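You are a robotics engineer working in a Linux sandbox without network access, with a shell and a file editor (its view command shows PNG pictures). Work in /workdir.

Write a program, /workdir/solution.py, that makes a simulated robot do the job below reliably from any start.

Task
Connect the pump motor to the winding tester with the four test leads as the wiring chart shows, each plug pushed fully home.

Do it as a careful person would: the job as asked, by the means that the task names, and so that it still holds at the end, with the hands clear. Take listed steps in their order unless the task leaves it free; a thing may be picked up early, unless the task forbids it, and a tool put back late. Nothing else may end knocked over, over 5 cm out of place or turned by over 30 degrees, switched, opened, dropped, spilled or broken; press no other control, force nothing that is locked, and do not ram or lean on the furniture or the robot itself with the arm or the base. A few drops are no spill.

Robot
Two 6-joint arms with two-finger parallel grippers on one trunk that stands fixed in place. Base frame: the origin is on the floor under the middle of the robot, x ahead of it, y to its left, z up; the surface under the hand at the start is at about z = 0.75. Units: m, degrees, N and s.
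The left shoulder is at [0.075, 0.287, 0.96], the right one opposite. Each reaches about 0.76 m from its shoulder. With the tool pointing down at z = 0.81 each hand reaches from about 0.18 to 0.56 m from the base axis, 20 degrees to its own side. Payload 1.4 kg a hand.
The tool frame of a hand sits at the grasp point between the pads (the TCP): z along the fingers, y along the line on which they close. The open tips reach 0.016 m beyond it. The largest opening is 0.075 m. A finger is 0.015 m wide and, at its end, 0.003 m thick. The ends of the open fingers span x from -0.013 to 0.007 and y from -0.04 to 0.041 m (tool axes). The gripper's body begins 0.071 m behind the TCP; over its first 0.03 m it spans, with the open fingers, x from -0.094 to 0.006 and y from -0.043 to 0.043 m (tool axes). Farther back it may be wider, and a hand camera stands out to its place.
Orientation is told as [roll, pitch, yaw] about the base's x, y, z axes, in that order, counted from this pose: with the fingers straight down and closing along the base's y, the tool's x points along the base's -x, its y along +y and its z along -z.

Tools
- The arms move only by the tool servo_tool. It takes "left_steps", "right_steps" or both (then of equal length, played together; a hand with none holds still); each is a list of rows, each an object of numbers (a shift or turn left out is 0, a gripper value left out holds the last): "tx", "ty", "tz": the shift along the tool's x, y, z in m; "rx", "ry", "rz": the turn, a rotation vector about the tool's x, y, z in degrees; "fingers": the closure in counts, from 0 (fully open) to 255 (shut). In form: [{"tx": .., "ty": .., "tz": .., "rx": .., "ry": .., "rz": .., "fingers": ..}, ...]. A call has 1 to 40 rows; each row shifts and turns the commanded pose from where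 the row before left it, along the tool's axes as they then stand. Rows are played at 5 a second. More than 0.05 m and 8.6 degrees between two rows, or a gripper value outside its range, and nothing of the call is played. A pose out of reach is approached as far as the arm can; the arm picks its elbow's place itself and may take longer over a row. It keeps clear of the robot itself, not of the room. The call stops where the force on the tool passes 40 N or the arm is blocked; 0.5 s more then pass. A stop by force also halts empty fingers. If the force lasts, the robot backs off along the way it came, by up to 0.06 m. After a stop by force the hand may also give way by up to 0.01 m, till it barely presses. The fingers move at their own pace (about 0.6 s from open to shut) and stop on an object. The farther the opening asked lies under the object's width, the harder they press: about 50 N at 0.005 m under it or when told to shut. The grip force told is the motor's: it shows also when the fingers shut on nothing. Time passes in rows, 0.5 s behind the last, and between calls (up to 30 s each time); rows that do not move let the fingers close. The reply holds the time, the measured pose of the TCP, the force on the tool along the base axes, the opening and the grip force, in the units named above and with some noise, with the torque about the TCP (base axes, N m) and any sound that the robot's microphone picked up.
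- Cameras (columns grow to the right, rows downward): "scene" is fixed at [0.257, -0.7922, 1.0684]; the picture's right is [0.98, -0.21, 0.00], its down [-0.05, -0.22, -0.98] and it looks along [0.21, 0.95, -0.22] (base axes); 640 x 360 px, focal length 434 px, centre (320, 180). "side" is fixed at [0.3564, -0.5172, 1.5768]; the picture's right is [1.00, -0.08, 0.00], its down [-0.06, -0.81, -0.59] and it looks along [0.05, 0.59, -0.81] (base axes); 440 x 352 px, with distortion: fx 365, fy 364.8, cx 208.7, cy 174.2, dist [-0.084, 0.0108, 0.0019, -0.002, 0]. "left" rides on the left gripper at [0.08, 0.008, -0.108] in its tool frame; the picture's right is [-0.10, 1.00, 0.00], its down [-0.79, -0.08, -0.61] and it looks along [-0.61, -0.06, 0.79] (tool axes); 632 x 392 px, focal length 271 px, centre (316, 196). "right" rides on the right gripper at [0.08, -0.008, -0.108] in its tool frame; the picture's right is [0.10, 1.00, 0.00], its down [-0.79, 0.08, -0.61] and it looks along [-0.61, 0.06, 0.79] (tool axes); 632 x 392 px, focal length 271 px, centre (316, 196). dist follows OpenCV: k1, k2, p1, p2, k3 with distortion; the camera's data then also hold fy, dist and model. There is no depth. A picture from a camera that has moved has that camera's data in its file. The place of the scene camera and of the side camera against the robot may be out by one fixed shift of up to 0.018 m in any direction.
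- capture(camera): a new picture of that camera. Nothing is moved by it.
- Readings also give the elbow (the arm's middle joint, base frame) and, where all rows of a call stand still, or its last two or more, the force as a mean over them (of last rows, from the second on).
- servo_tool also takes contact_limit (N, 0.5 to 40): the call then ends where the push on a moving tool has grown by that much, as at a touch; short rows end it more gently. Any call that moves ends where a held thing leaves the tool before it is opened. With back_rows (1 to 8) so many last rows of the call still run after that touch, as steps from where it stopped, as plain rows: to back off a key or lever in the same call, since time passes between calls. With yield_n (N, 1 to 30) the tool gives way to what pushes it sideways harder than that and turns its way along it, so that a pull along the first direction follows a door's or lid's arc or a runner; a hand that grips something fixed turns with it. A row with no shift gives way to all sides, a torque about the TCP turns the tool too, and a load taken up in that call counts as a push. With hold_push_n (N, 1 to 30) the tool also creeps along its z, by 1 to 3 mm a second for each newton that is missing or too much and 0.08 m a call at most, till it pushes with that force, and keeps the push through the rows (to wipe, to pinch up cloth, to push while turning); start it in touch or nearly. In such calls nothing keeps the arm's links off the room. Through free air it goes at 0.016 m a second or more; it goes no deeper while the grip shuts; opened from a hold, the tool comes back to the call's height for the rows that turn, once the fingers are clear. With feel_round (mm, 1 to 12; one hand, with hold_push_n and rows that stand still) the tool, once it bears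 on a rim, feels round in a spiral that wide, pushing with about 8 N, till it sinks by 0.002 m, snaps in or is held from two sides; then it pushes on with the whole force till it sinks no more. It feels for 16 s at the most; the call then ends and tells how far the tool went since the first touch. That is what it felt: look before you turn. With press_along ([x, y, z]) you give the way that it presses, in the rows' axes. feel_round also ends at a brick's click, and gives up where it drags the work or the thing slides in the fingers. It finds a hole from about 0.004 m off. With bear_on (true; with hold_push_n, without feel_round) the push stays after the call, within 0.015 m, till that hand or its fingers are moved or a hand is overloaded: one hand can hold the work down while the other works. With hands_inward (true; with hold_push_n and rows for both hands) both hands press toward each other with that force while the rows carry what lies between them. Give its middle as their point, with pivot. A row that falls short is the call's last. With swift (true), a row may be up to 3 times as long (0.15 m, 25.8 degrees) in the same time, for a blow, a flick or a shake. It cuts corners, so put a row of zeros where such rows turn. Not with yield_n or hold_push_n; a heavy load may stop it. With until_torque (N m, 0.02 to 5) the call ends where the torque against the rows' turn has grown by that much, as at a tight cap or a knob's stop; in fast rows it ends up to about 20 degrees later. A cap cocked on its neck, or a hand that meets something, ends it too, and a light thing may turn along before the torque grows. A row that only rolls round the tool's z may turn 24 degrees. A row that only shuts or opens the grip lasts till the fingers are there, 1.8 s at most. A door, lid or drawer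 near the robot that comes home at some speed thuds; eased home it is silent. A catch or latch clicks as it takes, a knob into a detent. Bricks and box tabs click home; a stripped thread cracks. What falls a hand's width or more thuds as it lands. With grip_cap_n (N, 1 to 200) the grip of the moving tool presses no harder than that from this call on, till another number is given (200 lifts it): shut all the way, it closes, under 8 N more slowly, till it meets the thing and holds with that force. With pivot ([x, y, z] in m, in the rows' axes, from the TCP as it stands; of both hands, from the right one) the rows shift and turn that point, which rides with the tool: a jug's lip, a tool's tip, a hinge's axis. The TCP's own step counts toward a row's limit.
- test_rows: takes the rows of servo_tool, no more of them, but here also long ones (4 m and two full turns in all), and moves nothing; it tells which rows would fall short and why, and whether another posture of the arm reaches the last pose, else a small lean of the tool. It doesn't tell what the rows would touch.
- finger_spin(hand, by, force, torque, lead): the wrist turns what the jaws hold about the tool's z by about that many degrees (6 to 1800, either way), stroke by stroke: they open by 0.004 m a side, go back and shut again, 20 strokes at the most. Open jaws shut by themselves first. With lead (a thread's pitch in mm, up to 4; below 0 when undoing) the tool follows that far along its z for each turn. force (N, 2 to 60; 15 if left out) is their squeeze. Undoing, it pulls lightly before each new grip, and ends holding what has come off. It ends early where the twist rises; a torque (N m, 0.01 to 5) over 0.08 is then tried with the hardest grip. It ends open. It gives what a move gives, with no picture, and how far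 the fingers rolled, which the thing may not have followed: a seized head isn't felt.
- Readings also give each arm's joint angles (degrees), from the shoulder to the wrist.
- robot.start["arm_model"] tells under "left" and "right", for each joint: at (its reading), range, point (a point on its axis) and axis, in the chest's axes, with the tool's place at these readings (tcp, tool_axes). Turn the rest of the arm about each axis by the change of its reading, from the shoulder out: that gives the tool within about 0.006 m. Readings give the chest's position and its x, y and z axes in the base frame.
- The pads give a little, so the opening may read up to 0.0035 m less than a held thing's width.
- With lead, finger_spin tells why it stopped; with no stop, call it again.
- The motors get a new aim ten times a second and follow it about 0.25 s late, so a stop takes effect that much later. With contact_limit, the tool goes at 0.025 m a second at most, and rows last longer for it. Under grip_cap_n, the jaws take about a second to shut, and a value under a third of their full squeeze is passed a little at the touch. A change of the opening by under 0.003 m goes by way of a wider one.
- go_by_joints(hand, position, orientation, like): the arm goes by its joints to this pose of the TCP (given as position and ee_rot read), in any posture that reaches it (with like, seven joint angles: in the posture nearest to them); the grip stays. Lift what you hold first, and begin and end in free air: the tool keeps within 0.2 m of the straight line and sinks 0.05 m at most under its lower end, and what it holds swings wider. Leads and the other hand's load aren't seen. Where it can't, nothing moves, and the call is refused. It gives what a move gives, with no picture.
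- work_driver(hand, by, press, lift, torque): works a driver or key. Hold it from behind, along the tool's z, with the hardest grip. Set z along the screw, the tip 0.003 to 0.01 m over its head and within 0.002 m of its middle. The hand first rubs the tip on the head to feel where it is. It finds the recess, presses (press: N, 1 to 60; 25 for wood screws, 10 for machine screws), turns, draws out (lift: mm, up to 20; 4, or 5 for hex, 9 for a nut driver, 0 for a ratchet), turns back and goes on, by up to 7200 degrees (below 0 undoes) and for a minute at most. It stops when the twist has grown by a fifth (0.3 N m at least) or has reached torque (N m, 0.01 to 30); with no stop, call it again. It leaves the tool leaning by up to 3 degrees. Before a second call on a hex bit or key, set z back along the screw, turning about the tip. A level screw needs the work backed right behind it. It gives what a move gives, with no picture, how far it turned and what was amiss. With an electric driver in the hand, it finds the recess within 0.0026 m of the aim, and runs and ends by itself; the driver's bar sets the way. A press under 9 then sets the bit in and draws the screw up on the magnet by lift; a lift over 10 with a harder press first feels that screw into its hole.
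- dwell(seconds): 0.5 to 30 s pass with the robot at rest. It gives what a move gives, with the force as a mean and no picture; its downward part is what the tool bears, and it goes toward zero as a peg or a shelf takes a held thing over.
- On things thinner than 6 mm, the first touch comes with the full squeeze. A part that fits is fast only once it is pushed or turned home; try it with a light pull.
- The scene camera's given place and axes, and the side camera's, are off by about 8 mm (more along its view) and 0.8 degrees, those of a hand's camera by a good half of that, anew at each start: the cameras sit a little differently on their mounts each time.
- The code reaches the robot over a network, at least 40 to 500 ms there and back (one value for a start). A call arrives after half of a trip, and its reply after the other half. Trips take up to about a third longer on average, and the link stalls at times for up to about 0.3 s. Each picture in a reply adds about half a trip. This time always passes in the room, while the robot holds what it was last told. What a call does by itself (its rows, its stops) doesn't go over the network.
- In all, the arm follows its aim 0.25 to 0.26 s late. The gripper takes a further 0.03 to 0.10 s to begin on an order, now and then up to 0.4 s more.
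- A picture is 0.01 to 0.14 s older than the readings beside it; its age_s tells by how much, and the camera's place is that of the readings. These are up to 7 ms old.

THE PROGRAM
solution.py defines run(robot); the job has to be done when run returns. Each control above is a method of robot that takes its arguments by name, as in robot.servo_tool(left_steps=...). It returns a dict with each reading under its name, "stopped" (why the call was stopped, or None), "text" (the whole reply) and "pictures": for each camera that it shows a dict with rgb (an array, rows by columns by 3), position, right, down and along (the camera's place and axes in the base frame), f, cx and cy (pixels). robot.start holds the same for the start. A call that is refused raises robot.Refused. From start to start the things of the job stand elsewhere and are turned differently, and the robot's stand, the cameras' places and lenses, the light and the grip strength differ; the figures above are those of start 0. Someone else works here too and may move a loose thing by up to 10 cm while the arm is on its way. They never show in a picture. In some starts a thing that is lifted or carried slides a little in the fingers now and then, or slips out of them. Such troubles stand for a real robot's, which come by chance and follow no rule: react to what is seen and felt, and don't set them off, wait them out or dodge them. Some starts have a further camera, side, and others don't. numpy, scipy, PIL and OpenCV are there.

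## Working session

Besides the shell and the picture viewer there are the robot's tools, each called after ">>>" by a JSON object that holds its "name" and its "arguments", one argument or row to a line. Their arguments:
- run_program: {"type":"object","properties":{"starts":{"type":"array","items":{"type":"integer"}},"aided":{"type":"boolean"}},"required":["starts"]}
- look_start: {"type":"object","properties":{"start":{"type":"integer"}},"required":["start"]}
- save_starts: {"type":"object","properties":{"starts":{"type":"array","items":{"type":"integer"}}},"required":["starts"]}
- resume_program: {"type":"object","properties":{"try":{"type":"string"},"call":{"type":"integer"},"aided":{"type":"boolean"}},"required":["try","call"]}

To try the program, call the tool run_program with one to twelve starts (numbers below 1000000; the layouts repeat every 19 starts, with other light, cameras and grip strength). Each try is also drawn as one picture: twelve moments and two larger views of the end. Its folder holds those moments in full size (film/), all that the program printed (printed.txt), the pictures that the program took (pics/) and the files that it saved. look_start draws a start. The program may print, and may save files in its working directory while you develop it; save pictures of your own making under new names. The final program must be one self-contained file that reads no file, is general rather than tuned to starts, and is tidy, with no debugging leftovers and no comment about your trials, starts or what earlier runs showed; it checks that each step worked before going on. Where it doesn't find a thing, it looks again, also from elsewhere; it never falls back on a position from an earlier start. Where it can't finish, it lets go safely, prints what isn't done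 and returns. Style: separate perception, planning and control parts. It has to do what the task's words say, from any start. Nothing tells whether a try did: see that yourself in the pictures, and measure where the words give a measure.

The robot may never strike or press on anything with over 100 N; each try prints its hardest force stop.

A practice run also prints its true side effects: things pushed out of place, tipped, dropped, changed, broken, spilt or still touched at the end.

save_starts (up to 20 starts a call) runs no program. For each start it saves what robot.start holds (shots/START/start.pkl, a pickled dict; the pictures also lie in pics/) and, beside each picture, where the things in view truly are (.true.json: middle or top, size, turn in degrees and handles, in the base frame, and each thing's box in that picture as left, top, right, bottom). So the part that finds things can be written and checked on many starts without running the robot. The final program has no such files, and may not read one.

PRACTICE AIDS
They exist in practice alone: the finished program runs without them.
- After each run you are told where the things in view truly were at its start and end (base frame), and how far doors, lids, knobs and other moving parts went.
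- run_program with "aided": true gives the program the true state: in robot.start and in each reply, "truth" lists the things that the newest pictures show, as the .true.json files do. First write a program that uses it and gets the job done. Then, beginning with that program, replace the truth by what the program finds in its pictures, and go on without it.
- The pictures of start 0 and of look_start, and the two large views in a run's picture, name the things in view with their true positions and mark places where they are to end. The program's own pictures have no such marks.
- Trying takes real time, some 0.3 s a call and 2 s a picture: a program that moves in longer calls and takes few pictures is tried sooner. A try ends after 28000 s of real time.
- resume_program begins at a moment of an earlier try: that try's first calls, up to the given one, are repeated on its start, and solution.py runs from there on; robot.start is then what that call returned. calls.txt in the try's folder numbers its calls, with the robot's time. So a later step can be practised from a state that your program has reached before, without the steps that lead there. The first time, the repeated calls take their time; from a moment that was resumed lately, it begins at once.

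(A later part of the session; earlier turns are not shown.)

```bash
cd /workdir && wc -l parts/*.py && cat build.sh && cat parts/job.py
```

```text
  167 parts/arms.py
   77 parts/calib.py
   65 parts/debug.py
   47 parts/facts.py
  174 parts/geo.py
   27 parts/harness.py
   15 parts/ink.py
  373 parts/job.py
  142 parts/panel.py
   99 parts/picture.py
  324 parts/plan.py
  160 parts/plugs.py
 1670 total
#!/bin/sh
# usage: build.sh main-part...
cd /workdir; cat parts/geo.py parts/facts.py parts/ink.py parts/picture.py parts/panel.py parts/plugs.py parts/calib.py parts/plan.py parts/arms.py parts/job.py "$@" > solution.py


# ======================================================================================
# The job
# ======================================================================================

# A plug in a hand, with its pose in the tool's frame as it was gripped and as it was last seen.
Hold = namedtuple("Hold", "hand end gripped pose")


class Job:
    """Finds the devices and the leads, and puts the plugs in one by one."""

    # Poses of the left hand (camera's side, tilt, x, y, z); the right hand takes their mirror images.
    REST = (180, 0, 0.29, 0.34, 1.0)
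    SURVEY = [(180, -8, 0.42, 0.14, 1.0), (125, 0, 0.43, 0.14, 0.94), (235, 0, 0.40, 0.16, 0.95),
              (180, -35, 0.46, 0.15, 0.93), (180, -55, 0.47, 0.16, 0.91)]
    WIDER_SURVEY = [(180, -8, 0.40, 0.28, 1.0), (150, -15, 0.36, 0.2, 1.0), (210, -15, 0.36, 0.2, 1.0)]
    LOOKOUTS = [(180, -4, 0.32, 0.13, 0.97), (180, 0, 0.33, 0.32, 0.97), (125, 0, 0.42, 0.16, 0.96),
                (250, 10, 0.42, 0.2, 0.98), (180, -8, 0.41, 0.14, 1.0)]

    def __init__(self, robot):
        self.arms = Arms(robot)
        self.calibration, self.room = self.arms.calibration, self.arms.room
        self.panels = {name: Panel(name) for name in SOCKETS}
        self.layout = self.hold = None
        self.drift = {}
        self.home = set()
        self.setbacks = Counter()

    # ---- Looking

    def look_with_both(self, pose):
        self.arms.travel({hand: mirrored(hand, *pose) for hand in HANDS}, gap=FULL_GAP)
        return {hand: self.arms.look(hand) for hand in HANDS}

    def sight_plate(self, hand, picture, name):
        """Looks for a plate in a picture and measures it for the calibration."""
        panel = self.panels[name]
        if name in self.calibration.places:
            guess, score = panel.search(picture, self.calibration.device(name), (0.04, 0.04), range(-8, 9, 4))
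        else:
            guess = frame(np.eye(3), [0.55, 0.0, TABLE + PLATE_HEIGHT[name]])
            guess, score = panel.search(picture, guess, (0.12, 0.42), range(-24, 25, 4))
        found = panel.align(picture, guess) if score > 0.42 else None
        trace("plate", hand, name, score, found and found[2])
        if found and found[2] > 0.86:
            self.calibration.add_plate(hand, self.arms.joints(hand), name, *found[:2])

    def survey(self):
        """Finds both devices and calibrates the arms on them."""
        pictures = []
        for pose in self.SURVEY + self.WIDER_SURVEY:
            if pose in self.WIDER_SURVEY and len(self.calibration.places) == len(SOCKETS):
                break
            pictures.append(self.look_with_both(pose))
            for hand, name in itertools.product(HANDS, SOCKETS):
                self.sight_plate(hand, pictures[-1][hand], name)
            self.calibration.fit()
        pictures.append(self.look_with_both(self.LOOKOUTS[0]))
        for hand in HANDS:
            tips = find_fingertips([pair[hand] for pair in pictures], self.calibration.mounts[hand])
            if tips:
                self.calibration.add_tips(hand, *tips)
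        self.calibration.fit()
        trace("survey", self.calibration.places, self.calibration.arms, list(self.calibration.tips))
        return len(self.calibration.places) == len(SOCKETS)

    def true_tool(self, hand):
        """The tool's pose, with the drift from the calibration that the last sight of a plate has shown."""
        return self.drift.get(hand, np.eye(4)) @ self.arms.tool(hand)

    def anchored_look(self, hand, device):
        """A picture whose camera is placed by the plate in it, if the plate can be made out."""
        picture = self.arms.look(hand)
        calibrated, plate = picture.pose, self.calibration.device(device)
        picture.pose = self.drift.get(hand, np.eye(4)) @ calibrated
        found = self.panels[device].align(picture, plate)
        if found and found[2] > 0.8:
            in_camera, information, _ = found
            if hand not in self.drift:
                self.calibration.add_plate(hand, self.arms.joints(hand), device, in_camera, information)
            picture.anchor(plate, in_camera, information)
            self.drift[hand] = picture.pose @ inverse(calibrated)
        trace("anchor", hand, device, found and found[2], 1000 * untwist(inverse(plate) @ self.drift.get(hand, np.eye(4)) @ plate))
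        return picture

    def read_table(self, pictures):
        """The loose plugs and the cables that these pictures show."""
        plugs = {colour: [] for colour in WIRING}
        for colour, own in plugs.items():
            found = [f for picture in pictures for f in find_plugs(picture, colour, (0.18, -0.5), (0.62, 0.5))]
            for plug, score in sorted(found, key=lambda f: -f[1]):
                middle = plug_middle(plug)
                free = all(box_distance(middle, *box) > 0.003 for box in self.room.boxes(None))
                if free and score > 0.9 and all(np.linalg.norm(middle - plug_middle(known)) > 0.014 for known in own):
                    own.append(plug)
                    trace("loose", colour, plug[:3, 3], azimuth(plug[:3, 2]), score)
        cables = {colour: np.vstack([find_cables(picture, colour, own) for picture in pictures])
                  for colour, own in plugs.items()}
        return Layout(plugs, cables)

    def next_step(self):
        """Looks over the table, from more places if need be, until there is a plug to work on."""
        pictures = []
        for pose in self.LOOKOUTS:
            pictures += self.look_with_both(pose).values()
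            self.layout = self.read_table(pictures)
            for end in sorted(self.open_ends(), key=lambda end: self.setbacks[end] // 2):
                step = plan_step(self.room, self.layout, end, self.setbacks)
                if step:
                    trace("STEP", step.cost, step.end, step.hand, step.plug[:3, 3], azimuth(step.plug[:3, 2]), step.grasp, step.spot is not None and (step.spot[:3, 3], azimuth(step.spot[:3, 2])))
                    return step
        return None

    def open_ends(self):
        return [end for end in ENDS if end not in self.room.plugged]

    def find_again(self, hand, colour, plug):
        place = plug_middle(plug)
        found = [f for f, _ in find_plugs(self.arms.look(hand), colour, place - 0.06, place + 0.06)]
        if not found:
            raise Setback("the plug is not where it was")
        return min(found, key=lambda f: np.linalg.norm(plug_middle(f) - place))

    def locate(self):
        """The held plug's pose, as both hands' cameras see it against the plate."""
        hand, (colour, device), _, pose = self.hold
        width = self.arms.held_width(hand)
        if not is_plug(width):
            raise Setback("the plug has slipped out")
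        pictures = [self.anchored_look(seeing, device) for seeing in (hand, OTHER[hand])]
        plug, seen = fit_held_plug(pictures, colour, self.true_tool(hand) @ pose, width)
        trace("locate", width, "tip", 1000 * (apply(plug, PIN * Z) - self.room.socket(colour, device)), "dir", plug[:3, 2], "seen", seen.ravel(), "moved", 1000 * untwist(inverse(self.true_tool(hand) @ pose) @ plug))
        overlay(pictures, plug)
        if seen[:, 1].max() < 0.55:
            raise Setback("the plug cannot be made out in the fingers")
        return plug

    def see_hold(self):
        plug = self.locate()
        self.hold = self.hold._replace(pose=between_fingers(inverse(self.true_tool(self.hold.hand)) @ plug))

    def plug_height(self, picture, end):
        """How far a plug stands out of its socket: infinite if it is not there, None if the view is blocked."""
        socket = self.room.socket(*end)
        plug, [(visible, agreement)] = fit_plug([picture], end[0], standing_plug(socket, 0.0), STANDING_SPREAD)
        trace("seat", end, 1000 * (plug[:3, 3] - socket), plug[:3, 2], visible, agreement)
        overlay([picture], plug)
        if visible < 0.5:
            return None
        return plug[2, 3] - socket[2] if agreement > 0.55 else np.inf

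    # ---- Handling

    def pick(self, step):
        """Grips a lying plug and lifts it."""
        arms, hand, plug = self.arms, step.hand, step.plug
        arms.travel({OTHER[hand]: mirrored(OTHER[hand], *self.REST)})
        arms.travel({hand: shifted(grasp_pose(plug, *step.grasp)[0], 0.035 * Z)}, gap=PICK_GAP)
        plug = self.find_again(hand, step.end[0], plug)
        trace("hover", 1000 * (plug - step.plug)[:3, 3], angle_between(plug[:3, 2], step.plug[:3, 2]))
        if np.linalg.norm(plug_middle(plug) - plug_middle(step.plug)) > 0.014 or \
                angle_between(plug[:3, 2], step.plug[:3, 2]) > 15:
            raise Setback("the plug has been moved")
        tool, in_hand = grasp_pose(plug, *step.grasp)
        arms.settle(hand, shifted(tool, 0.018 * Z), 0.0012)
        height = arms.lower(hand, shifted(tool, -0.0015 * Z))
        trace("touch", 1000 * (arms.tool(hand) - tool)[:3, 3])
        if height > 0.0065:
            raise Setback("a finger came down on something")
        arms.grip(hand, 0.0)
        if not is_plug(arms.held_width(hand)):
            arms.grip(hand, PICK_GAP)
            raise Setback("the grip is not on the plug")
        self.hold = Hold(hand, step.end, in_hand, in_hand)
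        if not arms.nudge(hand, 0.045 * Z) or not is_plug(arms.held_width(hand)):
            raise Setback("the plug did not come up")

    def lay_down(self, spot=None):
        """Lays the held plug on the table, in this place if the hand can reach it."""
        arms, (hand, end, gripped, _) = self.arms, self.hold
        costs, spots = plan_spots(self.room, self.layout, end, arms.tool(hand) @ gripped)
        if spot is not None:
            costs, spots = np.r_[0.0, costs], np.concatenate([[spot], spots])
        index = best(costs + laying_costs(self.room, hand, gripped, spots))
        if index is None:
            raise Setback("there is no place to lay the plug")
        tool = spots[index] @ inverse(gripped)
        arms.travel({hand: shifted(tool, 0.03 * Z)}, carrying=True)
        height = arms.lower(hand, shifted(tool, 0.001 * Z))
        trace("laid", height)
        arms.grip(hand, PICK_GAP)
        self.hold = None
        arms.nudge(hand, 0.05 * Z)

    def heading_for(self, hand, in_hand, end):
        cost, toward = plan_insertion(self.room, hand, in_hand, end)
        if not np.isfinite(cost):
            raise Setback("the plug sits badly in the fingers")
        return toward

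    def come_near(self, hand, in_hand, end, **options):
        """Brings a hand in front of a socket and the other one to watch it; returns the fingers' heading."""
        arms, watcher, socket = self.arms, OTHER[hand], self.room.socket(*end)
        toward = self.heading_for(hand, in_hand, end)
        home = upright(in_hand, socket, toward)
        arms.travel({hand: standoff(home)}, **options)
        view = plan_view(self.room, watcher, socket, toward + 110 * SIDE[watcher],
                         (self.calibration.joints(hand, shifted(home, PIN * Z))[0], HELD_GAP))
        if view is not None:
            arms.travel({watcher: view}, gap=SHUT_GAP)
        self.drift = {}
        return toward

    def find_hole(self, toward):
        """Dips the pin lightly where its hole is likeliest, until it goes in. Returns the tool's turn."""
        arms, (hand, end, _, _) = self.arms, self.hold
        socket, search = self.room.socket(*end), HoleSearch()

        def over(height):
            tool = upright(self.hold.pose, socket + np.r_[search.aim(), PIN + height], toward)
            return inverse(self.drift.get(hand, np.eye(4))) @ tool

        arms.settle(hand, over(0.022))
        self.see_hold()
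        toward = self.heading_for(hand, self.hold.pose, end)
        for _ in range(12):
            arms.settle(hand, over(0.005))
            self.see_hold()
            arms.settle(hand, over(0.0025), 0.0004)
            tool = arms.tool(hand)
            trace("ready", 1000 * search.aim(), 1000 * (tool - over(0.0))[:3, 3])
            arms.line(hand, shifted(tool, (over(-0.006) - tool)[2, 3] * Z), 0.004, bearing=True)
            trace("dipped", 1000 * (arms.tool(hand) - over(0.0))[:3, 3])
            tip = apply(self.locate(), PIN * Z) - socket
            if tip[2] < -0.0025 and np.linalg.norm(tip[:2]) < 0.0035:
                trace("CAUGHT", 1000 * tip)
                return tool[:3, :3]
            trace("MISSED", 1000 * tip)
            search.missed(tip[:2])
        raise Setback("the pin does not find its hole")

    def push_home(self, rot):
        """Pushes the plug, whose pin is in its hole, until it snaps in, and lets go of it."""
        arms, (hand, end, _, pose) = self.arms, self.hold
        self.room.plugged.add(end)
        snaps, start = arms.snaps, arms.tool(hand)
        for force in (10, 17, 23, 28):
            free = arms.push(hand, frame(rot, arms.tool(hand)[:3, 3] - 0.003 * Z), pose[:3, 3], force)
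            trace("pushed", force, arms.snaps > snaps, 1000 * (arms.tool(hand) - start)[:3, 3], np.degrees(Rotation.from_matrix(arms.tool(hand)[:3, :3] @ rot.T).as_rotvec()), arms.reading.get(hand + "_mean force"))
            if arms.snaps > snaps or not free:
                break
        if free:
            arms.push(hand, frame(rot, arms.tool(hand)[:3, 3] + 0.0002 * force * Z), pose[:3, 3], 0.0)
            trace("eased", 1000 * (arms.tool(hand) - start)[:3, 3], arms.reading.get(hand + "_mean force"))
        debug_locate(self)
        arms.grip(hand, FREE_GAP)
        self.hold = None
        back = -unit(rot[:, 2] * [1, 1, 0])
        arms.nudge(hand, 0.035 * back + 0.004 * Z)
        arms.nudge(hand, 0.04 * back + 0.04 * Z)
        height = self.plug_height(self.anchored_look(OTHER[hand], end[1]), end)
        self.calibration.fit()
        if arms.snaps > snaps or height is not None and height < 0.0015:
            self.home.add(end)
            trace("HOME", end)
        else:
            raise Setback("the plug is not home")

    def insert(self):
        """Puts the held plug in its socket."""
        arms, (hand, end, gripped, _) = self.arms, self.hold
        toward = self.come_near(hand, gripped, end, carrying=True)
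        try:
            rot = self.find_hole(toward)
        except Setback:
            arms.nudge(hand, 0.02 * Z)
            arms.nudge(hand, 0.01 * Z - 0.05 * heading(toward))
            raise
        self.push_home(rot)

    def reseat(self, end):
        """Grips a plug that stands in its socket anew and pushes it home."""
        arms, socket = self.arms, self.room.socket(*end)
        hand = min(HANDS, key=lambda hand: plan_insertion(self.room, hand, USUAL_HOLD, end)[0]
                   + self.setbacks[end, hand, False])
        toward = self.come_near(hand, USUAL_HOLD, end, gap=PICK_GAP)
        pictures = [self.anchored_look(seeing, end[1]) for seeing in (hand, OTHER[hand])]
        plug, seen = fit_plug(pictures, end[0], standing_plug(socket + 0.006 * Z, 0.0), STANDING_SPREAD)
        trace("reseat", 1000 * (plug[:3, 3] - socket), plug[:3, 2], seen.ravel())
        overlay(pictures, plug)
        if seen[:, 1].max() < 0.55:
            self.room.plugged.remove(end)
            raise Setback("the plug is out of its socket")
        tool = inverse(self.drift.get(hand, np.eye(4))) @ upright(USUAL_HOLD, plug[:3, 3], toward)
        arms.settle(hand, shifted(tool, -0.03 * tool[:3, 2]), 0.0015)
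        arms.settle(hand, tool, 0.0015)
        arms.grip(hand, 0.0)
        self.hold = Hold(hand, end, USUAL_HOLD, USUAL_HOLD)
        self.push_home(tool[:3, :3])

    def withdraw(self):
        """Lays down what a hand still holds, and lifts a hand that is low."""
        arms = self.arms
        if self.hold:
            hand = self.hold.hand
            arms.travel({OTHER[hand]: mirrored(OTHER[hand], *self.REST)})
            if arms.held_width(hand) > 0.002:
                self.lay_down()
            self.hold = None
        for hand in sorted(HANDS, key=lambda hand: -SIDE[hand] * arms.tool(hand)[1, 3]):
            if arms.tool(hand)[2, 3] < TABLE + 0.03:
                arms.nudge(hand, 0.05 * Z)
            arms.travel({hand: mirrored(hand, *self.REST)})

    def inspect(self):
        """Looks at all plugs that were put in, and takes back those that are not home any more."""
        for device, hand in (("motor", "left"), ("tester", "right")):
            unsure = [end for end in self.home if end[1] == device]
            for around in (180, 140, 220):
                view = unsure and plan_view(self.room, hand, self.calibration.device(device)[:3, 3], around,
                                            self.arms.state(OTHER[hand]))
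                if unsure and view is not None:
                    self.arms.travel({hand: view}, gap=SHUT_GAP)
                    self.drift = {}
                    picture = self.anchored_look(hand, device)
                    heights = {end: self.plug_height(picture, end) for end in unsure}
                    unsure = [end for end, height in heights.items() if height is None or height > 0.002]
            self.home -= set(unsure)
            self.arms.travel({hand: mirrored(hand, *self.REST)})

    def work(self):
        """Goes on until all plugs are home or nothing more can be done."""
        for _ in range(30):
            step = None
            try:
                self.withdraw()
                if len(self.home) == len(ENDS):
                    self.inspect()
                    if len(self.home) == len(ENDS):
                        return
                proud = [end for end in self.room.plugged - self.home if self.setbacks[end, "reseat"] < 3]
                if proud:
                    self.setbacks[proud[0], "reseat"] += 1
                    self.reseat(proud[0])
                    continue
                step = self.next_step()
                if step is None:
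                    return
                self.pick(step)
                if step.spot is None:
                    self.insert()
                else:
                    self.lay_down(step.spot)
            except (Setback, self.arms.robot.Refused) as setback:
                trace("SETBACK", setback)
                if step:
                    self.setbacks[step.end] += 1
                    self.setbacks[step.end, step.hand, step.spot is not None] += 1


def run(robot):
    job = Job(robot)
    try:
        if job.survey():
            job.work()
        job.withdraw()
    except (Setback, robot.Refused) as setback:
        print("Gave up:", setback)
    for colour, device in ENDS:
        if (colour, device) not in job.home:
            print(f"Not done: the {colour} lead is not plugged home in {WIRING[colour][device]} on the {device}.")
```

```bash
cd /workdir && cat parts/arms.py
```

```text
# ======================================================================================
# Control
# ======================================================================================

class Setback(Exception):
    """A step did not work; the job goes on from a fresh look."""


def reported_pose(reading, hand):
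    rot = Rotation.from_euler("xyz", reading[hand + "_ee_rot"], degrees=True).as_matrix()
    return frame(rot @ np.diag([-1.0, 1.0, -1.0]), reading[hand + "_position"])


def closure(gap):
    return float(np.clip(round(255 * (1 - gap / FULL_GAP)), 0, 255))


class Arms:
    """Moves the hands to calibrated poses and takes their cameras' pictures.

    Rows are relative, so a move that is reckoned from the measured pose makes up for what the soft
    joints have left short. A hand that bears on something is reckoned from its aim instead."""

    YIELD = np.array([0.18, 0.18, 0.18, 4.2, 4.2, 4.2])  # degrees for each N m on a joint

    def __init__(self, robot):
        self.robot, self.reading = robot, robot.start
        chest = np.array(robot.start["chest position"])
        self.kinematics = {hand: Kinematics(robot.start["arm_model"][hand], chest, SIDE[hand]) for hand in HANDS}
        mounts = {hand: inverse(reported_pose(robot.start, hand)) @ camera_pose(robot.start["pictures"][hand])
                  for hand in HANDS}
        self.calibration = Calibration(self.kinematics, mounts)
        self.room = Room(self.calibration)
        self.aims = {}
        self.snaps = 0

    def joints(self, hand):
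        return self.kinematics[hand].solve(reported_pose(self.reading, hand))[0]

    def tool(self, hand):
        return self.calibration.tool(hand, self.joints(hand))

    def gap(self, hand):
        return float(self.reading[hand + "_finger_gap"])

    def state(self, hand):
        return self.joints(hand), self.gap(hand)

    def play(self, rows, **options):
        """Plays rows for one or both hands; tells whether they ran to their end."""
        count = max(map(len, rows.values()))
        for first in range(0, count, 40):
            steps = {hand + "_steps": (own + [{"tx": 0.0}] * count)[first:min(first + 40, count)]
                     for hand, own in rows.items()}
            self.reading = self.robot.servo_tool(**steps, **options)
            self.snaps += "snap" in str(self.reading.get("heard"))
            if self.reading["stopped"]:
                self.aims.clear()
                return False
        return True

    def follow(self, paths, gap=None, bearing=False, **options):
        """Leads hands through joint readings, the fingers going to `gap`; tells whether nothing stopped them."""
        rows = {}
        for hand, path in paths.items():
            start = [self.joints(hand)]
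            if hand in self.aims:
                aim = self.aims.pop(hand)
                start = np.linspace(aim, path[0], 2 + int(np.abs(path[0] - aim).max() / 3))[:-1]
            poses = self.kinematics[hand].forward(np.vstack([start, path]))
            steps = untwist(inverse(poses[:-1]) @ poses[1:]) * np.r_[[1.0] * 3, [180 / np.pi] * 3]
            rows[hand] = [dict(zip(("tx", "ty", "tz", "rx", "ry", "rz"), map(float, step.round(7)))) for step in steps]
            if gap is not None:
                rows[hand][0]["fingers"] = closure(gap)
            if bearing:
                self.aims[hand] = path[-1]
        return self.play(rows, **options)

    def line(self, hand, goal, step=0.02, **options):
        """Moves the tool straight to a pose; tells whether nothing stopped it."""
        path, margin = self.calibration.joints(hand, straight_line(self.tool(hand), goal, step, 6.0))
        if margin.min() < -3.0:
            raise Setback("a pose is out of reach")
        return self.follow({hand: path}, **options)

    def nudge(self, hand, shift):
        """Shifts the tool straight, as far as the arm can."""
        tool = self.tool(hand)
        path, margin = self.calibration.joints(hand, straight_line(tool, shifted(tool, shift), 0.015))
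        path = path[np.minimum.accumulate(margin) > -3.0]
        return len(path) > 0 and self.follow({hand: path})

    def settle(self, hand, goal, within=np.inf):
        """Moves straight to a pose in free air, then sideways until the tool is `within` this of it."""
        moved = self.line(hand, goal)
        for _ in range(2):
            short = (goal - self.tool(hand))[:3, 3] * [1, 1, 0]
            if moved and np.linalg.norm(short) > within:
                moved = self.nudge(hand, short)
        if not moved:
            raise Setback("the hand was stopped")

    def lower(self, hand, goal):
        """Feels its way down to a pose and tells how far over it the hand has stayed. The joints'
        friction can feel like a touch, so a stop that comes early is tried again."""
        for _ in range(3):
            before = self.tool(hand)[2, 3]
            arrived = self.line(hand, goal, 0.005, bearing=True, contact_limit=14)
            height = self.tool(hand)[2, 3]
            if arrived or height < goal[2, 3] + 0.004 or height > before - 0.001:
                break
        return height - goal[2, 3]

    def push(self, hand, tool, point, force):
        """Presses straight down with a point of the tool while it stays in this pose: each joint is aimed
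        as far beyond its place as it yields to that force. Tells whether nothing stopped the hand."""
        q = self.calibration.joints(hand, tool)[0]
        reported, points, axes = self.kinematics[hand].chain(q)
        torques = np.cross(axes, apply(reported, point) - points) @ (-force * Z)
        self.aims.setdefault(hand, self.joints(hand))
        return self.follow({hand: [q + self.YIELD * torques] * 3}, bearing=True)

    def way(self, hand, goal, step, carrying):
        """Joint readings along a clear route to a pose."""
        target, margin = self.calibration.joints(hand, goal)
        waypoints = margin > -2 and self.room.route(hand, self.joints(hand), target, self.gap(hand),
                                                    self.state(OTHER[hand]), carrying)
        if not waypoints:
            raise Setback("there is no clear way")
        path = []
        for a, b in zip([self.joints(hand)] + waypoints, waypoints):
            poses = self.kinematics[hand].forward(np.linspace(a, b, 21))
            speed = 20 * untwist(inverse(poses[:-1]) @ poses[1:])
            count = max(np.linalg.norm(speed[:, :3], axis=1).max() / step,
                        np.linalg.norm(speed[:, 3:], axis=1).max() / np.radians(min(8.0, 260 * step)))
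            path += list(np.linspace(a, b, 2 + int(count))[1:])
        return path

    def travel(self, goals, gap=None, carrying=False):
        """Moves one or both hands to poses along clear routes, opening the fingers to `gap`."""
        paths = {hand: self.way(hand, goal, 0.025 if carrying else 0.04, carrying) for hand, goal in goals.items()
                 if np.abs(self.tool(hand) - goal)[:3, 3].max() > 0.01 or np.abs(self.tool(hand) - goal).max() > 0.06
                 or gap is not None and abs(self.gap(hand) - gap) > 0.003}
        if paths and not self.follow(paths, gap):
            raise Setback("the hand was stopped on its way")
        if any(np.linalg.norm((self.tool(hand) - goal)[:3, 3]) > 0.02 for hand, goal in goals.items()):
            raise Setback("the hand fell short")

    def grip(self, hand, gap):
        for _ in range(2):
            if self.play({hand: [{"fingers": closure(gap)}]}):
                break

    def held_width(self, hand):
        """The width of what is between the shut fingers."""
        if self.reading[hand + "_finger_force"] < 15:
            self.grip(hand, 0.0)
        return self.gap(hand)

    def look(self, hand):
        data = self.robot.capture(camera=hand)["pictures"][hand]
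        picture = Picture(data, self.tool(hand) @ self.calibration.mount(hand))
        picture.cover([apply(self.tool(hand), hull) for hull in hand_hulls(self.gap(hand))], 3)
        picture.cover([apply(self.tool(OTHER[hand]), hull) for hull in hand_hulls(self.gap(OTHER[hand]))], 4)
        return picture
```

```bash
cd /workdir && cat parts/plan.py
```

```text
# ======================================================================================
# Planning
# ======================================================================================

PICK_GAP, HELD_GAP, FREE_GAP, SHUT_GAP = 0.030, 0.0135, 0.024, 0.002
GRIP_BACK = 0.013
USUAL_TILT = 33.0
HOVER = 0.008

# Short spans first, so that a finished lead hardly ever hangs low over an empty socket.
ENDS = [("red", "motor"), ("red", "tester"), ("yellow", "motor"), ("yellow", "tester"),
        ("blue", "tester"), ("blue", "motor"), ("green", "tester"), ("green", "motor")]

Layout = namedtuple("Layout", "plugs cables")
Step = namedtuple("Step", "cost end hand plug grasp spot")


def best(cost):
    """The index of the least cost, or None if all are infinite."""
    return int(np.argmin(cost)) if np.isfinite(cost).any() else None


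def shortfall(value, wanted, least):
    """A cost that grows from 0 at the wanted value to 1 at the least one and is infinite below."""
    return np.where(value < least, np.inf, np.clip((wanted - value) / (wanted - least), 0, 1) ** 2)


def combinations(*values):
    return np.array(list(itertools.product(*values)), float).T


def hand_points(gap):
    """Points on a gripper, and spheres (x, y, z, radius) around its motor and camera."""
    points = []
    for z in (0.0165, 0.010, 0.0, -0.011, -0.022, -0.034, -0.05, -0.071):
        back, front, thickness = (np.interp(-z, -FINGER[:, 0], FINGER[:, i]) for i in (1, 2, 3))
        points += [[x, side * (gap / 2 + thickness), z, 0.0] for side in (-1, 1)
                   for x in np.linspace(back, front, 2 + int((front - back) / 0.025))]
    points += [[x, y, z, 0.0] for x in (-0.094, -0.043, 0.008) for y in (-0.05, 0, 0.05) for z in (-0.1, -0.071)]
    return np.array(points + [[-0.044, 0, -0.12, 0.036], [-0.044, 0, -0.165, 0.045], [0.087, 0, -0.117, 0.022],
                              [0.055, 0, -0.115, 0.012], [0.025, 0, -0.115, 0.012]])


def hand_spheres(gap):
    """Spheres that enclose a gripper; the first four are at its fingertips."""
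    fingers = [[x, side * (gap / 2 + y), z, radius] for x, y, z, radius in (
        (-0.002, 0.002, 0.005, 0.013), (-0.012, 0.003, -0.018, 0.021), (-0.015, 0.008, -0.05, 0.028),
        (-0.06, 0.008, -0.06, 0.032)) for side in (-1, 1)]
    body = [[x, y, -0.083, 0.034] for x in (-0.068, -0.02) for y in (-0.025, 0.025)]
    return np.vstack([fingers, body, hand_points(gap)[-5:]])


def box_distance(points, pose, low, high):
    beyond = np.abs(apply(inverse(pose), points) - np.add(low, high) / 2) - np.subtract(high, low) / 2
    return np.linalg.norm(np.maximum(beyond, 0), axis=-1) + np.minimum(beyond.max(-1), 0)


class Room:
    """What the arms have to keep clear of, and the poses that they can take in it."""

    def __init__(self, calibration):
        self.calibration = calibration
        self.plugged = set()

    def socket(self, colour, device):
        """Where a plug's face is once it is home."""
        index = SOCKETS[device].index(WIRING[colour][device])
        return apply(self.calibration.device(device), [0.0, SOCKET_Y[index], SEAT_HEIGHT[device]])

    def boxes(self, working_at):
        """The obstacles. The arcs of the plugged leads count too, except for a hand that works at a socket."""
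        boxes = [(np.eye(4), *STAND_BOX)]
        for name in self.calibration.places:
            boxes += [(self.calibration.device(name), *box) for box in DEVICE_BOXES[name] + [CHART_BOX]]
        sockets = np.array([self.socket(*end) for end in self.plugged if end != working_at])
        boxes += [(np.eye(4), socket - [0.008, 0.008, 0.0], socket + [0.008, 0.008, 0.05]) for socket in sockets]
        if len(sockets) and not working_at:
            boxes.append((np.eye(4), sockets.min(0) - [0.015, 0.03, 0.0], sockets.max(0) + [0.03, 0.03, 0.075]))
        return boxes

    def spheres(self, hand, q, on_hand):
        """Centres and radii for the arm and for these spheres of its hand."""
        calibration = self.calibration
        tool, joints, _ = calibration.kinematics[hand].chain(calibration.true_joints(hand, q))
        links = [joints[..., i, :] + share * (joints[..., i + 1, :] - joints[..., i, :])
                 for i in (1, 2) for share in (0.25, 0.5, 0.75, 1.0)] + [joints[..., 4, :]]
        centres = np.concatenate([apply(tool, on_hand[:, :3]), np.stack(links, -2)], -2)
        return centres + calibration.arms[hand][12:15], np.r_[on_hand[:, 3], [0.05] * 8, 0.04]

    def clearances(self, hand, q, gap, other=None, working_at=None):
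        """The arm's distance from the table, from what stands on it, and from the other arm, which is
        given by its joints and its gap."""
        centres, radii = self.spheres(hand, q, hand_points(gap))
        table = (centres[..., 2] - radii).min(-1) - TABLE
        things = np.min([(box_distance(centres, *box) - radii).min(-1) for box in self.boxes(working_at)], 0)
        if other is None:
            return table, things, np.ones_like(table)
        centres, radii = self.spheres(hand, q, hand_spheres(gap))
        others, sizes = self.spheres(OTHER[hand], other[0], hand_spheres(other[1]))
        apart = np.linalg.norm(centres[..., None, :] - others, axis=-1) - radii[:, None] - sizes
        return table, things, apart.min((-1, -2))

    def strain(self, hand, tools, gap, height=(0.0, -1.0), distance=(0.009, 0.002), other=None, working_at=None):
        """A cost for each tool pose: how near it takes the arm to its limits and to obstacles. `height` and
        `distance` are the wanted and the least clearance from the table and from what stands on it."""
        q, margin = self.calibration.joints(hand, tools)
        cost = shortfall(margin, 9.0, 2.0)
        within = np.isfinite(cost)
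        if within.any():
            table, things, arm = self.clearances(hand, q[within], gap, other, working_at)
            cost[within] += shortfall(table, *height) + shortfall(things, *distance) + shortfall(arm, 0.05, 0.025)
        return cost

    def route(self, hand, start, goal, gap, other, carrying):
        """Joint waypoints from start to goal: straight if that is clear, else by raised detours.
        What is carried stays over the table."""
        ends = np.array([start, goal])
        places = self.calibration.tool(hand, ends)[:, :3, 3]
        at_ends = np.array(self.clearances(hand, ends, gap, other)) - 0.002

        def cost(a, b):
            q = np.linspace(a, b, 3 + int(np.abs(b - a).max() / 4))
            path = self.calibration.tool(hand, q)[:, :3, 3]
            away = np.linalg.norm(path[:, None] - places, axis=-1)
            wanted = np.minimum((at_ends[:, None] + 0.25 * np.maximum(away - 0.02, 0)).min(-1), [[0.05], [0.03], [0.04]])
            lack = np.maximum(wanted - self.clearances(hand, q, gap, other), 0)
            overhang = carrying * max(min(0.33, places[:, 0].min()) - path[:, 0].min(), 0.0)
            blocked = (lack > np.maximum(0.6 * wanted, 0.002)).any()
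            return np.abs(b - a).max() + 1e4 * lack.max(1).sum() + 2e3 * overhang + 1e6 * blocked

        options = [(cost(start, goal), [goal])]
        if options[0][0] > np.abs(goal - start).max() + 20:
            back, aside, up = combinations((0, 0.06, 0.12), (0, 0.08), (0, 0.05, 0.11, 0.18))
            detours = []
            for q in (start, (start + goal) / 2, goal):
                tools = shifted(self.calibration.tool(hand, q), np.c_[-back, aside * SIDE[hand], up])
                vias, margin = self.calibration.joints(hand, tools)
                detours += [(cost(start, via), cost(via, goal), via) for via in vias[margin > 1.0]]
            options += [(out + home + 10, [via, goal]) for out, home, via in detours]
            firsts = sorted(detours, key=lambda d: d[0] + 0.05 * d[1])[:5]
            lasts = sorted(detours, key=lambda d: d[1] + 0.05 * d[0])[:5]
            options += [(a[0] + cost(a[2], b[2]) + b[1] + 20, [a[2], b[2], goal]) for a in firsts for b in lasts]
        price, waypoints = min(options, key=lambda option: option[0])
        return waypoints if price < 1e6 else None


def mirrored(hand, toward, tilt, x, y, z):
    """A pose that is told for the left hand, or its mirror image for the right one."""
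    return frame(hand_rotation(toward * SIDE[hand], tilt), [x, y * SIDE[hand], z])


def grasp_pose(plug, tilt, lean=0.0, skew=0.0):
    """The tool's pose with its open fingers on the table astride a lying plug, and the
    plug's pose in the tool's frame once they have shut."""
    toward = azimuth(plug[..., :3, 2]) + skew
    rot = hand_rotation(toward, tilt, lean)
    along = heading(toward)
    corners = PAD_END @ np.swapaxes(rot, -1, -2)
    up = -hand_rotation(toward, 0.0, lean)[..., :, 2]
    middle = plug_middle(plug)
    rise = (TABLE - corners[..., 2].min(-1) - middle[..., 2]) / up[..., 2]
    ahead = np.einsum("...ij,...j->...i", corners, along).max(-1)
    tool = frame(rot, middle + up * rise[..., None] + along * (BODY / 2 - GRIP_BACK - ahead)[..., None])
    pin = along * np.sign(np.sum(along * plug[..., :3, 2], -1, keepdims=True))
    return tool, inverse(tool) @ frame(np.stack([np.cross(up, pin), up, pin], -1), middle + pin * BODY / 2)


def hold_at(tilt):
    return grasp_pose(lying_plug([0.0, 0.0, LYING], 0.0), tilt)[1]


USUAL_HOLD = hold_at(USUAL_TILT)


def clutter(layout, but=None):
    """Places (x, y) of all that lies on the table, but for one plug."""
    on_plug = [[x, 0.0, z] for x in (-0.005, 0.005) for z in np.arange(-BODY - RELIEF, PIN, 0.003)]
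    plugs = [apply(plug, on_plug)[:, :2] for own in layout.plugs.values() for plug in own
             if but is None or np.linalg.norm(plug_middle(plug) - plug_middle(but)) > 0.01]
    return np.vstack(plugs + list(layout.cables.values()))


def crowding(plugs, places, along, across):
    """How many of the places lie within these ranges along and to either side of each lying plug."""
    offsets = places - plugs[..., None, :2, 3]
    ahead = np.sum(offsets * plugs[..., None, :2, 2], -1)
    aside = np.abs(np.sum(offsets * plugs[..., None, :2, 0], -1))
    return ((along[0] < ahead) & (ahead < along[1]) & (across[0] < aside) & (aside < across[1])).sum(-1)


def grasp_costs(room, hand, tools):
    return room.strain(hand, tools, PICK_GAP) + room.strain(hand, shifted(tools, 0.05 * Z), PICK_GAP)


def direct_grasps(room, hand, plug):
    """Grasps (tilt, lean, skew) after which the plug can be put in, with their costs."""
    tilt, lean, skew = grasps = combinations((27, 30, 33), (-10, 0, 10), (-16, -8, 0, 8, 16))
    cost = ((tilt - USUAL_TILT) / 7) ** 2 + (lean / 10) ** 2 + (skew / 14) ** 2
    cost += shortfall(37 - tilt - np.abs(lean) / 2, 2, 0) + grasp_costs(room, hand, grasp_pose(plug, *grasps)[0])
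    return cost, grasps.T


def carrying_grasps(room, hand, plug):
    """Any grasps (tilt, lean, skew) by which the plug can be moved on the table, with their costs."""
    tilt, _, skew = grasps = combinations((-30, -15, 0, 15, 30), (0,), (-15, 0, 15, 165, 180, 195))
    cost = ((tilt - 15) / 40) ** 2 + (wrap(2 * skew) / 35) ** 2
    return cost + grasp_costs(room, hand, grasp_pose(plug, *grasps)[0]), grasps.T


def upright(in_hand, face, toward):
    """The tool's pose that stands the held plug's face at this place, the fingers pointing `toward`."""
    down = in_hand[..., :3, 2]
    ahead = unit(Z - down * down[..., 2:])
    rot = turn(Z, toward) @ np.stack([ahead, np.cross(ahead, down), -down], -2)
    return frame(rot, face - np.einsum("...ij,...j->...i", rot, in_hand[..., :3, 3]))


def standoff(home):
    """The pose in front of and above a socket, from which the hand comes and to which it leaves."""
    return shifted(home, 0.045 * Z - 0.05 * unit(home[..., :3, 2] * [1, 1, 0]))


def plan_insertion(room, hand, in_hand, end):
    """The cost and the heading of the best way for this hand to put a plug in."""
    swing = np.arange(-45.0, 46.0, 5.0)
    toward = azimuth(room.calibration.device(end[1])[:3, 0]) + swing
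    home = upright(in_hand, room.socket(*end), toward)
    cost = (swing / 45) ** 2 + room.strain(hand, home, FREE_GAP, (0.03, 0.014), working_at=end)
    for tools in (shifted(home, (PIN + HOVER) * Z), standoff(home)):
        cost += room.strain(hand, tools, FREE_GAP, working_at=end)
    return cost.min(), toward[cost.argmin()]


def insertion_cost(room, hand, end):
    """The cost for this hand to put a plug in, counting in that the plug may swing a little in the fingers."""
    swung = [plan_insertion(room, hand, hold_at(USUAL_TILT + swing), end)[0] for swing in (-7, 7)]
    return plan_insertion(room, hand, USUAL_HOLD, end)[0] + min(max(swung), 8) / 2


def plan_spots(room, layout, end, plug):
    """The best places to lay a plug down so that a hand can then take it and put it in, with their costs."""
    x, y, degrees = combinations(np.arange(0.33, 0.46, 0.03), np.arange(-0.2, 0.21, 0.04), range(0, 360, 20))
    spots = lying_plug(np.c_[x, y, np.full_like(x, LYING)] + heading(degrees) * BODY / 2, degrees)
    cost = np.full(len(spots), np.inf)
    for hand in HANDS:
        taking = insertion_cost(room, hand, end)
        if np.isfinite(taking):
            ease = [room.strain(hand, grasp_pose(spots, USUAL_TILT, 0.0, skew)[0], PICK_GAP, distance=(0.03, 0.01))
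                    for skew in (-12, 12)]
            cost = np.minimum(cost, taking + 2 * np.max(ease, 0))
    colour = end[0]
    lead = np.vstack([layout.cables[colour], plug[None, :2, 3]]).mean(0)
    cost += (angle_between(spots[:, :2, 2], spots[:, :2, 3] - lead) / 90) ** 2 + shortfall(x, 0.37, 0.3)
    cost += (wrap(degrees - azimuth(plug[:3, 2])) / 120) ** 2 + 4 * np.linalg.norm(spots[:, :2, 3] - plug[:2, 3], axis=1)
    cost += np.minimum(0.3 * crowding(spots, clutter(layout, plug), (-0.06, 0.03), (-1, 0.035)), 4)
    order = np.argsort(cost)[:120]
    return cost[order], spots[order]


def laying_costs(room, hand, in_hand, spots):
    """The cost of laying down at each spot a plug that is held in each of these ways."""
    tools = spots @ inverse(in_hand)[..., None, :, :]
    return grasp_costs(room, hand, tools.reshape(-1, 4, 4)).reshape(tools.shape[:-2])


def plan_step(room, layout, end, setbacks):
    """The best next step toward one end of a lead: to put a loose plug in, or first to lay it elsewhere.
    Returns None if no hand can grip a plug of this colour."""
    steps = []
    taking = {hand: insertion_cost(room, hand, end) for hand in HANDS}
    for plug in layout.plugs[end[0]]:
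        crowded = min(0.5 * crowding(plug, clutter(layout, plug), (-0.04, -0.006), (0.009, 0.021)), 3)
        spot_costs, spots = plan_spots(room, layout, end, plug)
        for hand in HANDS:
            cost, grasps = direct_grasps(room, hand, plug)
            steps.append(Step(cost.min() + taking[hand] + crowded + setbacks[end, hand, False], end, hand, plug,
                              grasps[cost.argmin()], None))
            cost, grasps = carrying_grasps(room, hand, plug)
            few = np.argsort(cost)[:6]
            if np.isfinite(cost[few[0]]):
                in_hand = grasp_pose(plug, *grasps[few].T)[1]
                cost = cost[few, None] + laying_costs(room, hand, in_hand, spots) + spot_costs
                grasp, spot = np.unravel_index(cost.argmin(), cost.shape)
                steps.append(Step(3 + cost.min() + crowded + setbacks[end, hand, True], end, hand, plug,
                                  grasps[few[grasp]], spots[spot]))
    return min((step for step in steps if np.isfinite(step.cost)), key=lambda step: step.cost, default=None)


def plan_view(room, hand, socket, around, other):
    """A pose from which this hand's camera sees a socket from about this direction, past the plugs and
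    the other arm; None if there is none."""
    distance, swing, elevation, roll, beside = combinations(
        (0.17, 0.2, 0.24, 0.28), (-30, -15, 0, 15, 30), (26, 34, 42, 52), range(-180, 180, 20), (-24, 0, 24))
    back = heading(around + swing) * np.cos(np.radians(elevation))[:, None] + Z * np.sin(np.radians(elevation))[:, None]
    right = unit(np.cross(back, Z))
    rot = np.stack([right, np.cross(right, back), -back], -1) @ turn(Z, roll) @ turn(Y, beside) @ turn(X, -20.0)
    target = socket + 0.015 * Z
    tools = frame(rot, target + back * distance[:, None]) @ inverse(room.calibration.mount(hand))
    cost = 12 * distance + (swing / 30) ** 2 + ((elevation - 30) / 20) ** 2 + (beside / 60) ** 2
    cost += 2 * room.strain(hand, tools, SHUT_GAP, (0.07, 0.04), (0.04, 0.022), other)
    centres, radii = room.spheres(OTHER[hand], other[0], hand_spheres(other[1])[4:])
    plugs = [room.socket(*end) + height * Z for end in room.plugged for height in (0.006, 0.018, 0.03, 0.042)]
    for centre, radius in list(zip(centres, radii - 0.008)) + [(centre, 0.008) for centre in plugs]:
        if np.linalg.norm((centre - socket)[:2]) > 0.01:
            clear = np.linalg.norm(np.cross(back, centre - target), axis=-1) - radius
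            cost += 2 * np.clip(1 - clear / 0.012, 0, 1) * (back @ (centre - target) > 0)
    index = best(cost)
    return None if index is None else tools[index]


class HoleSearch:
    """Where a hole may be, as an offset from where it is seen, given where the pin has missed it."""

    def __init__(self):
        self.places = combinations(*[np.linspace(-0.005, 0.005, 41)] * 2).T
        self.chances = (1 + np.sum(self.places ** 2, 1) / 0.0014 ** 2) ** -2.5

    def missed(self, place):
        self.chances *= 1 - 0.85 * np.exp(-(np.linalg.norm(self.places - place, axis=1) / 0.0011) ** 4)

    def aim(self):
        return self.places[blur(self.chances.reshape(41, 41), 2.5).argmax()]
```

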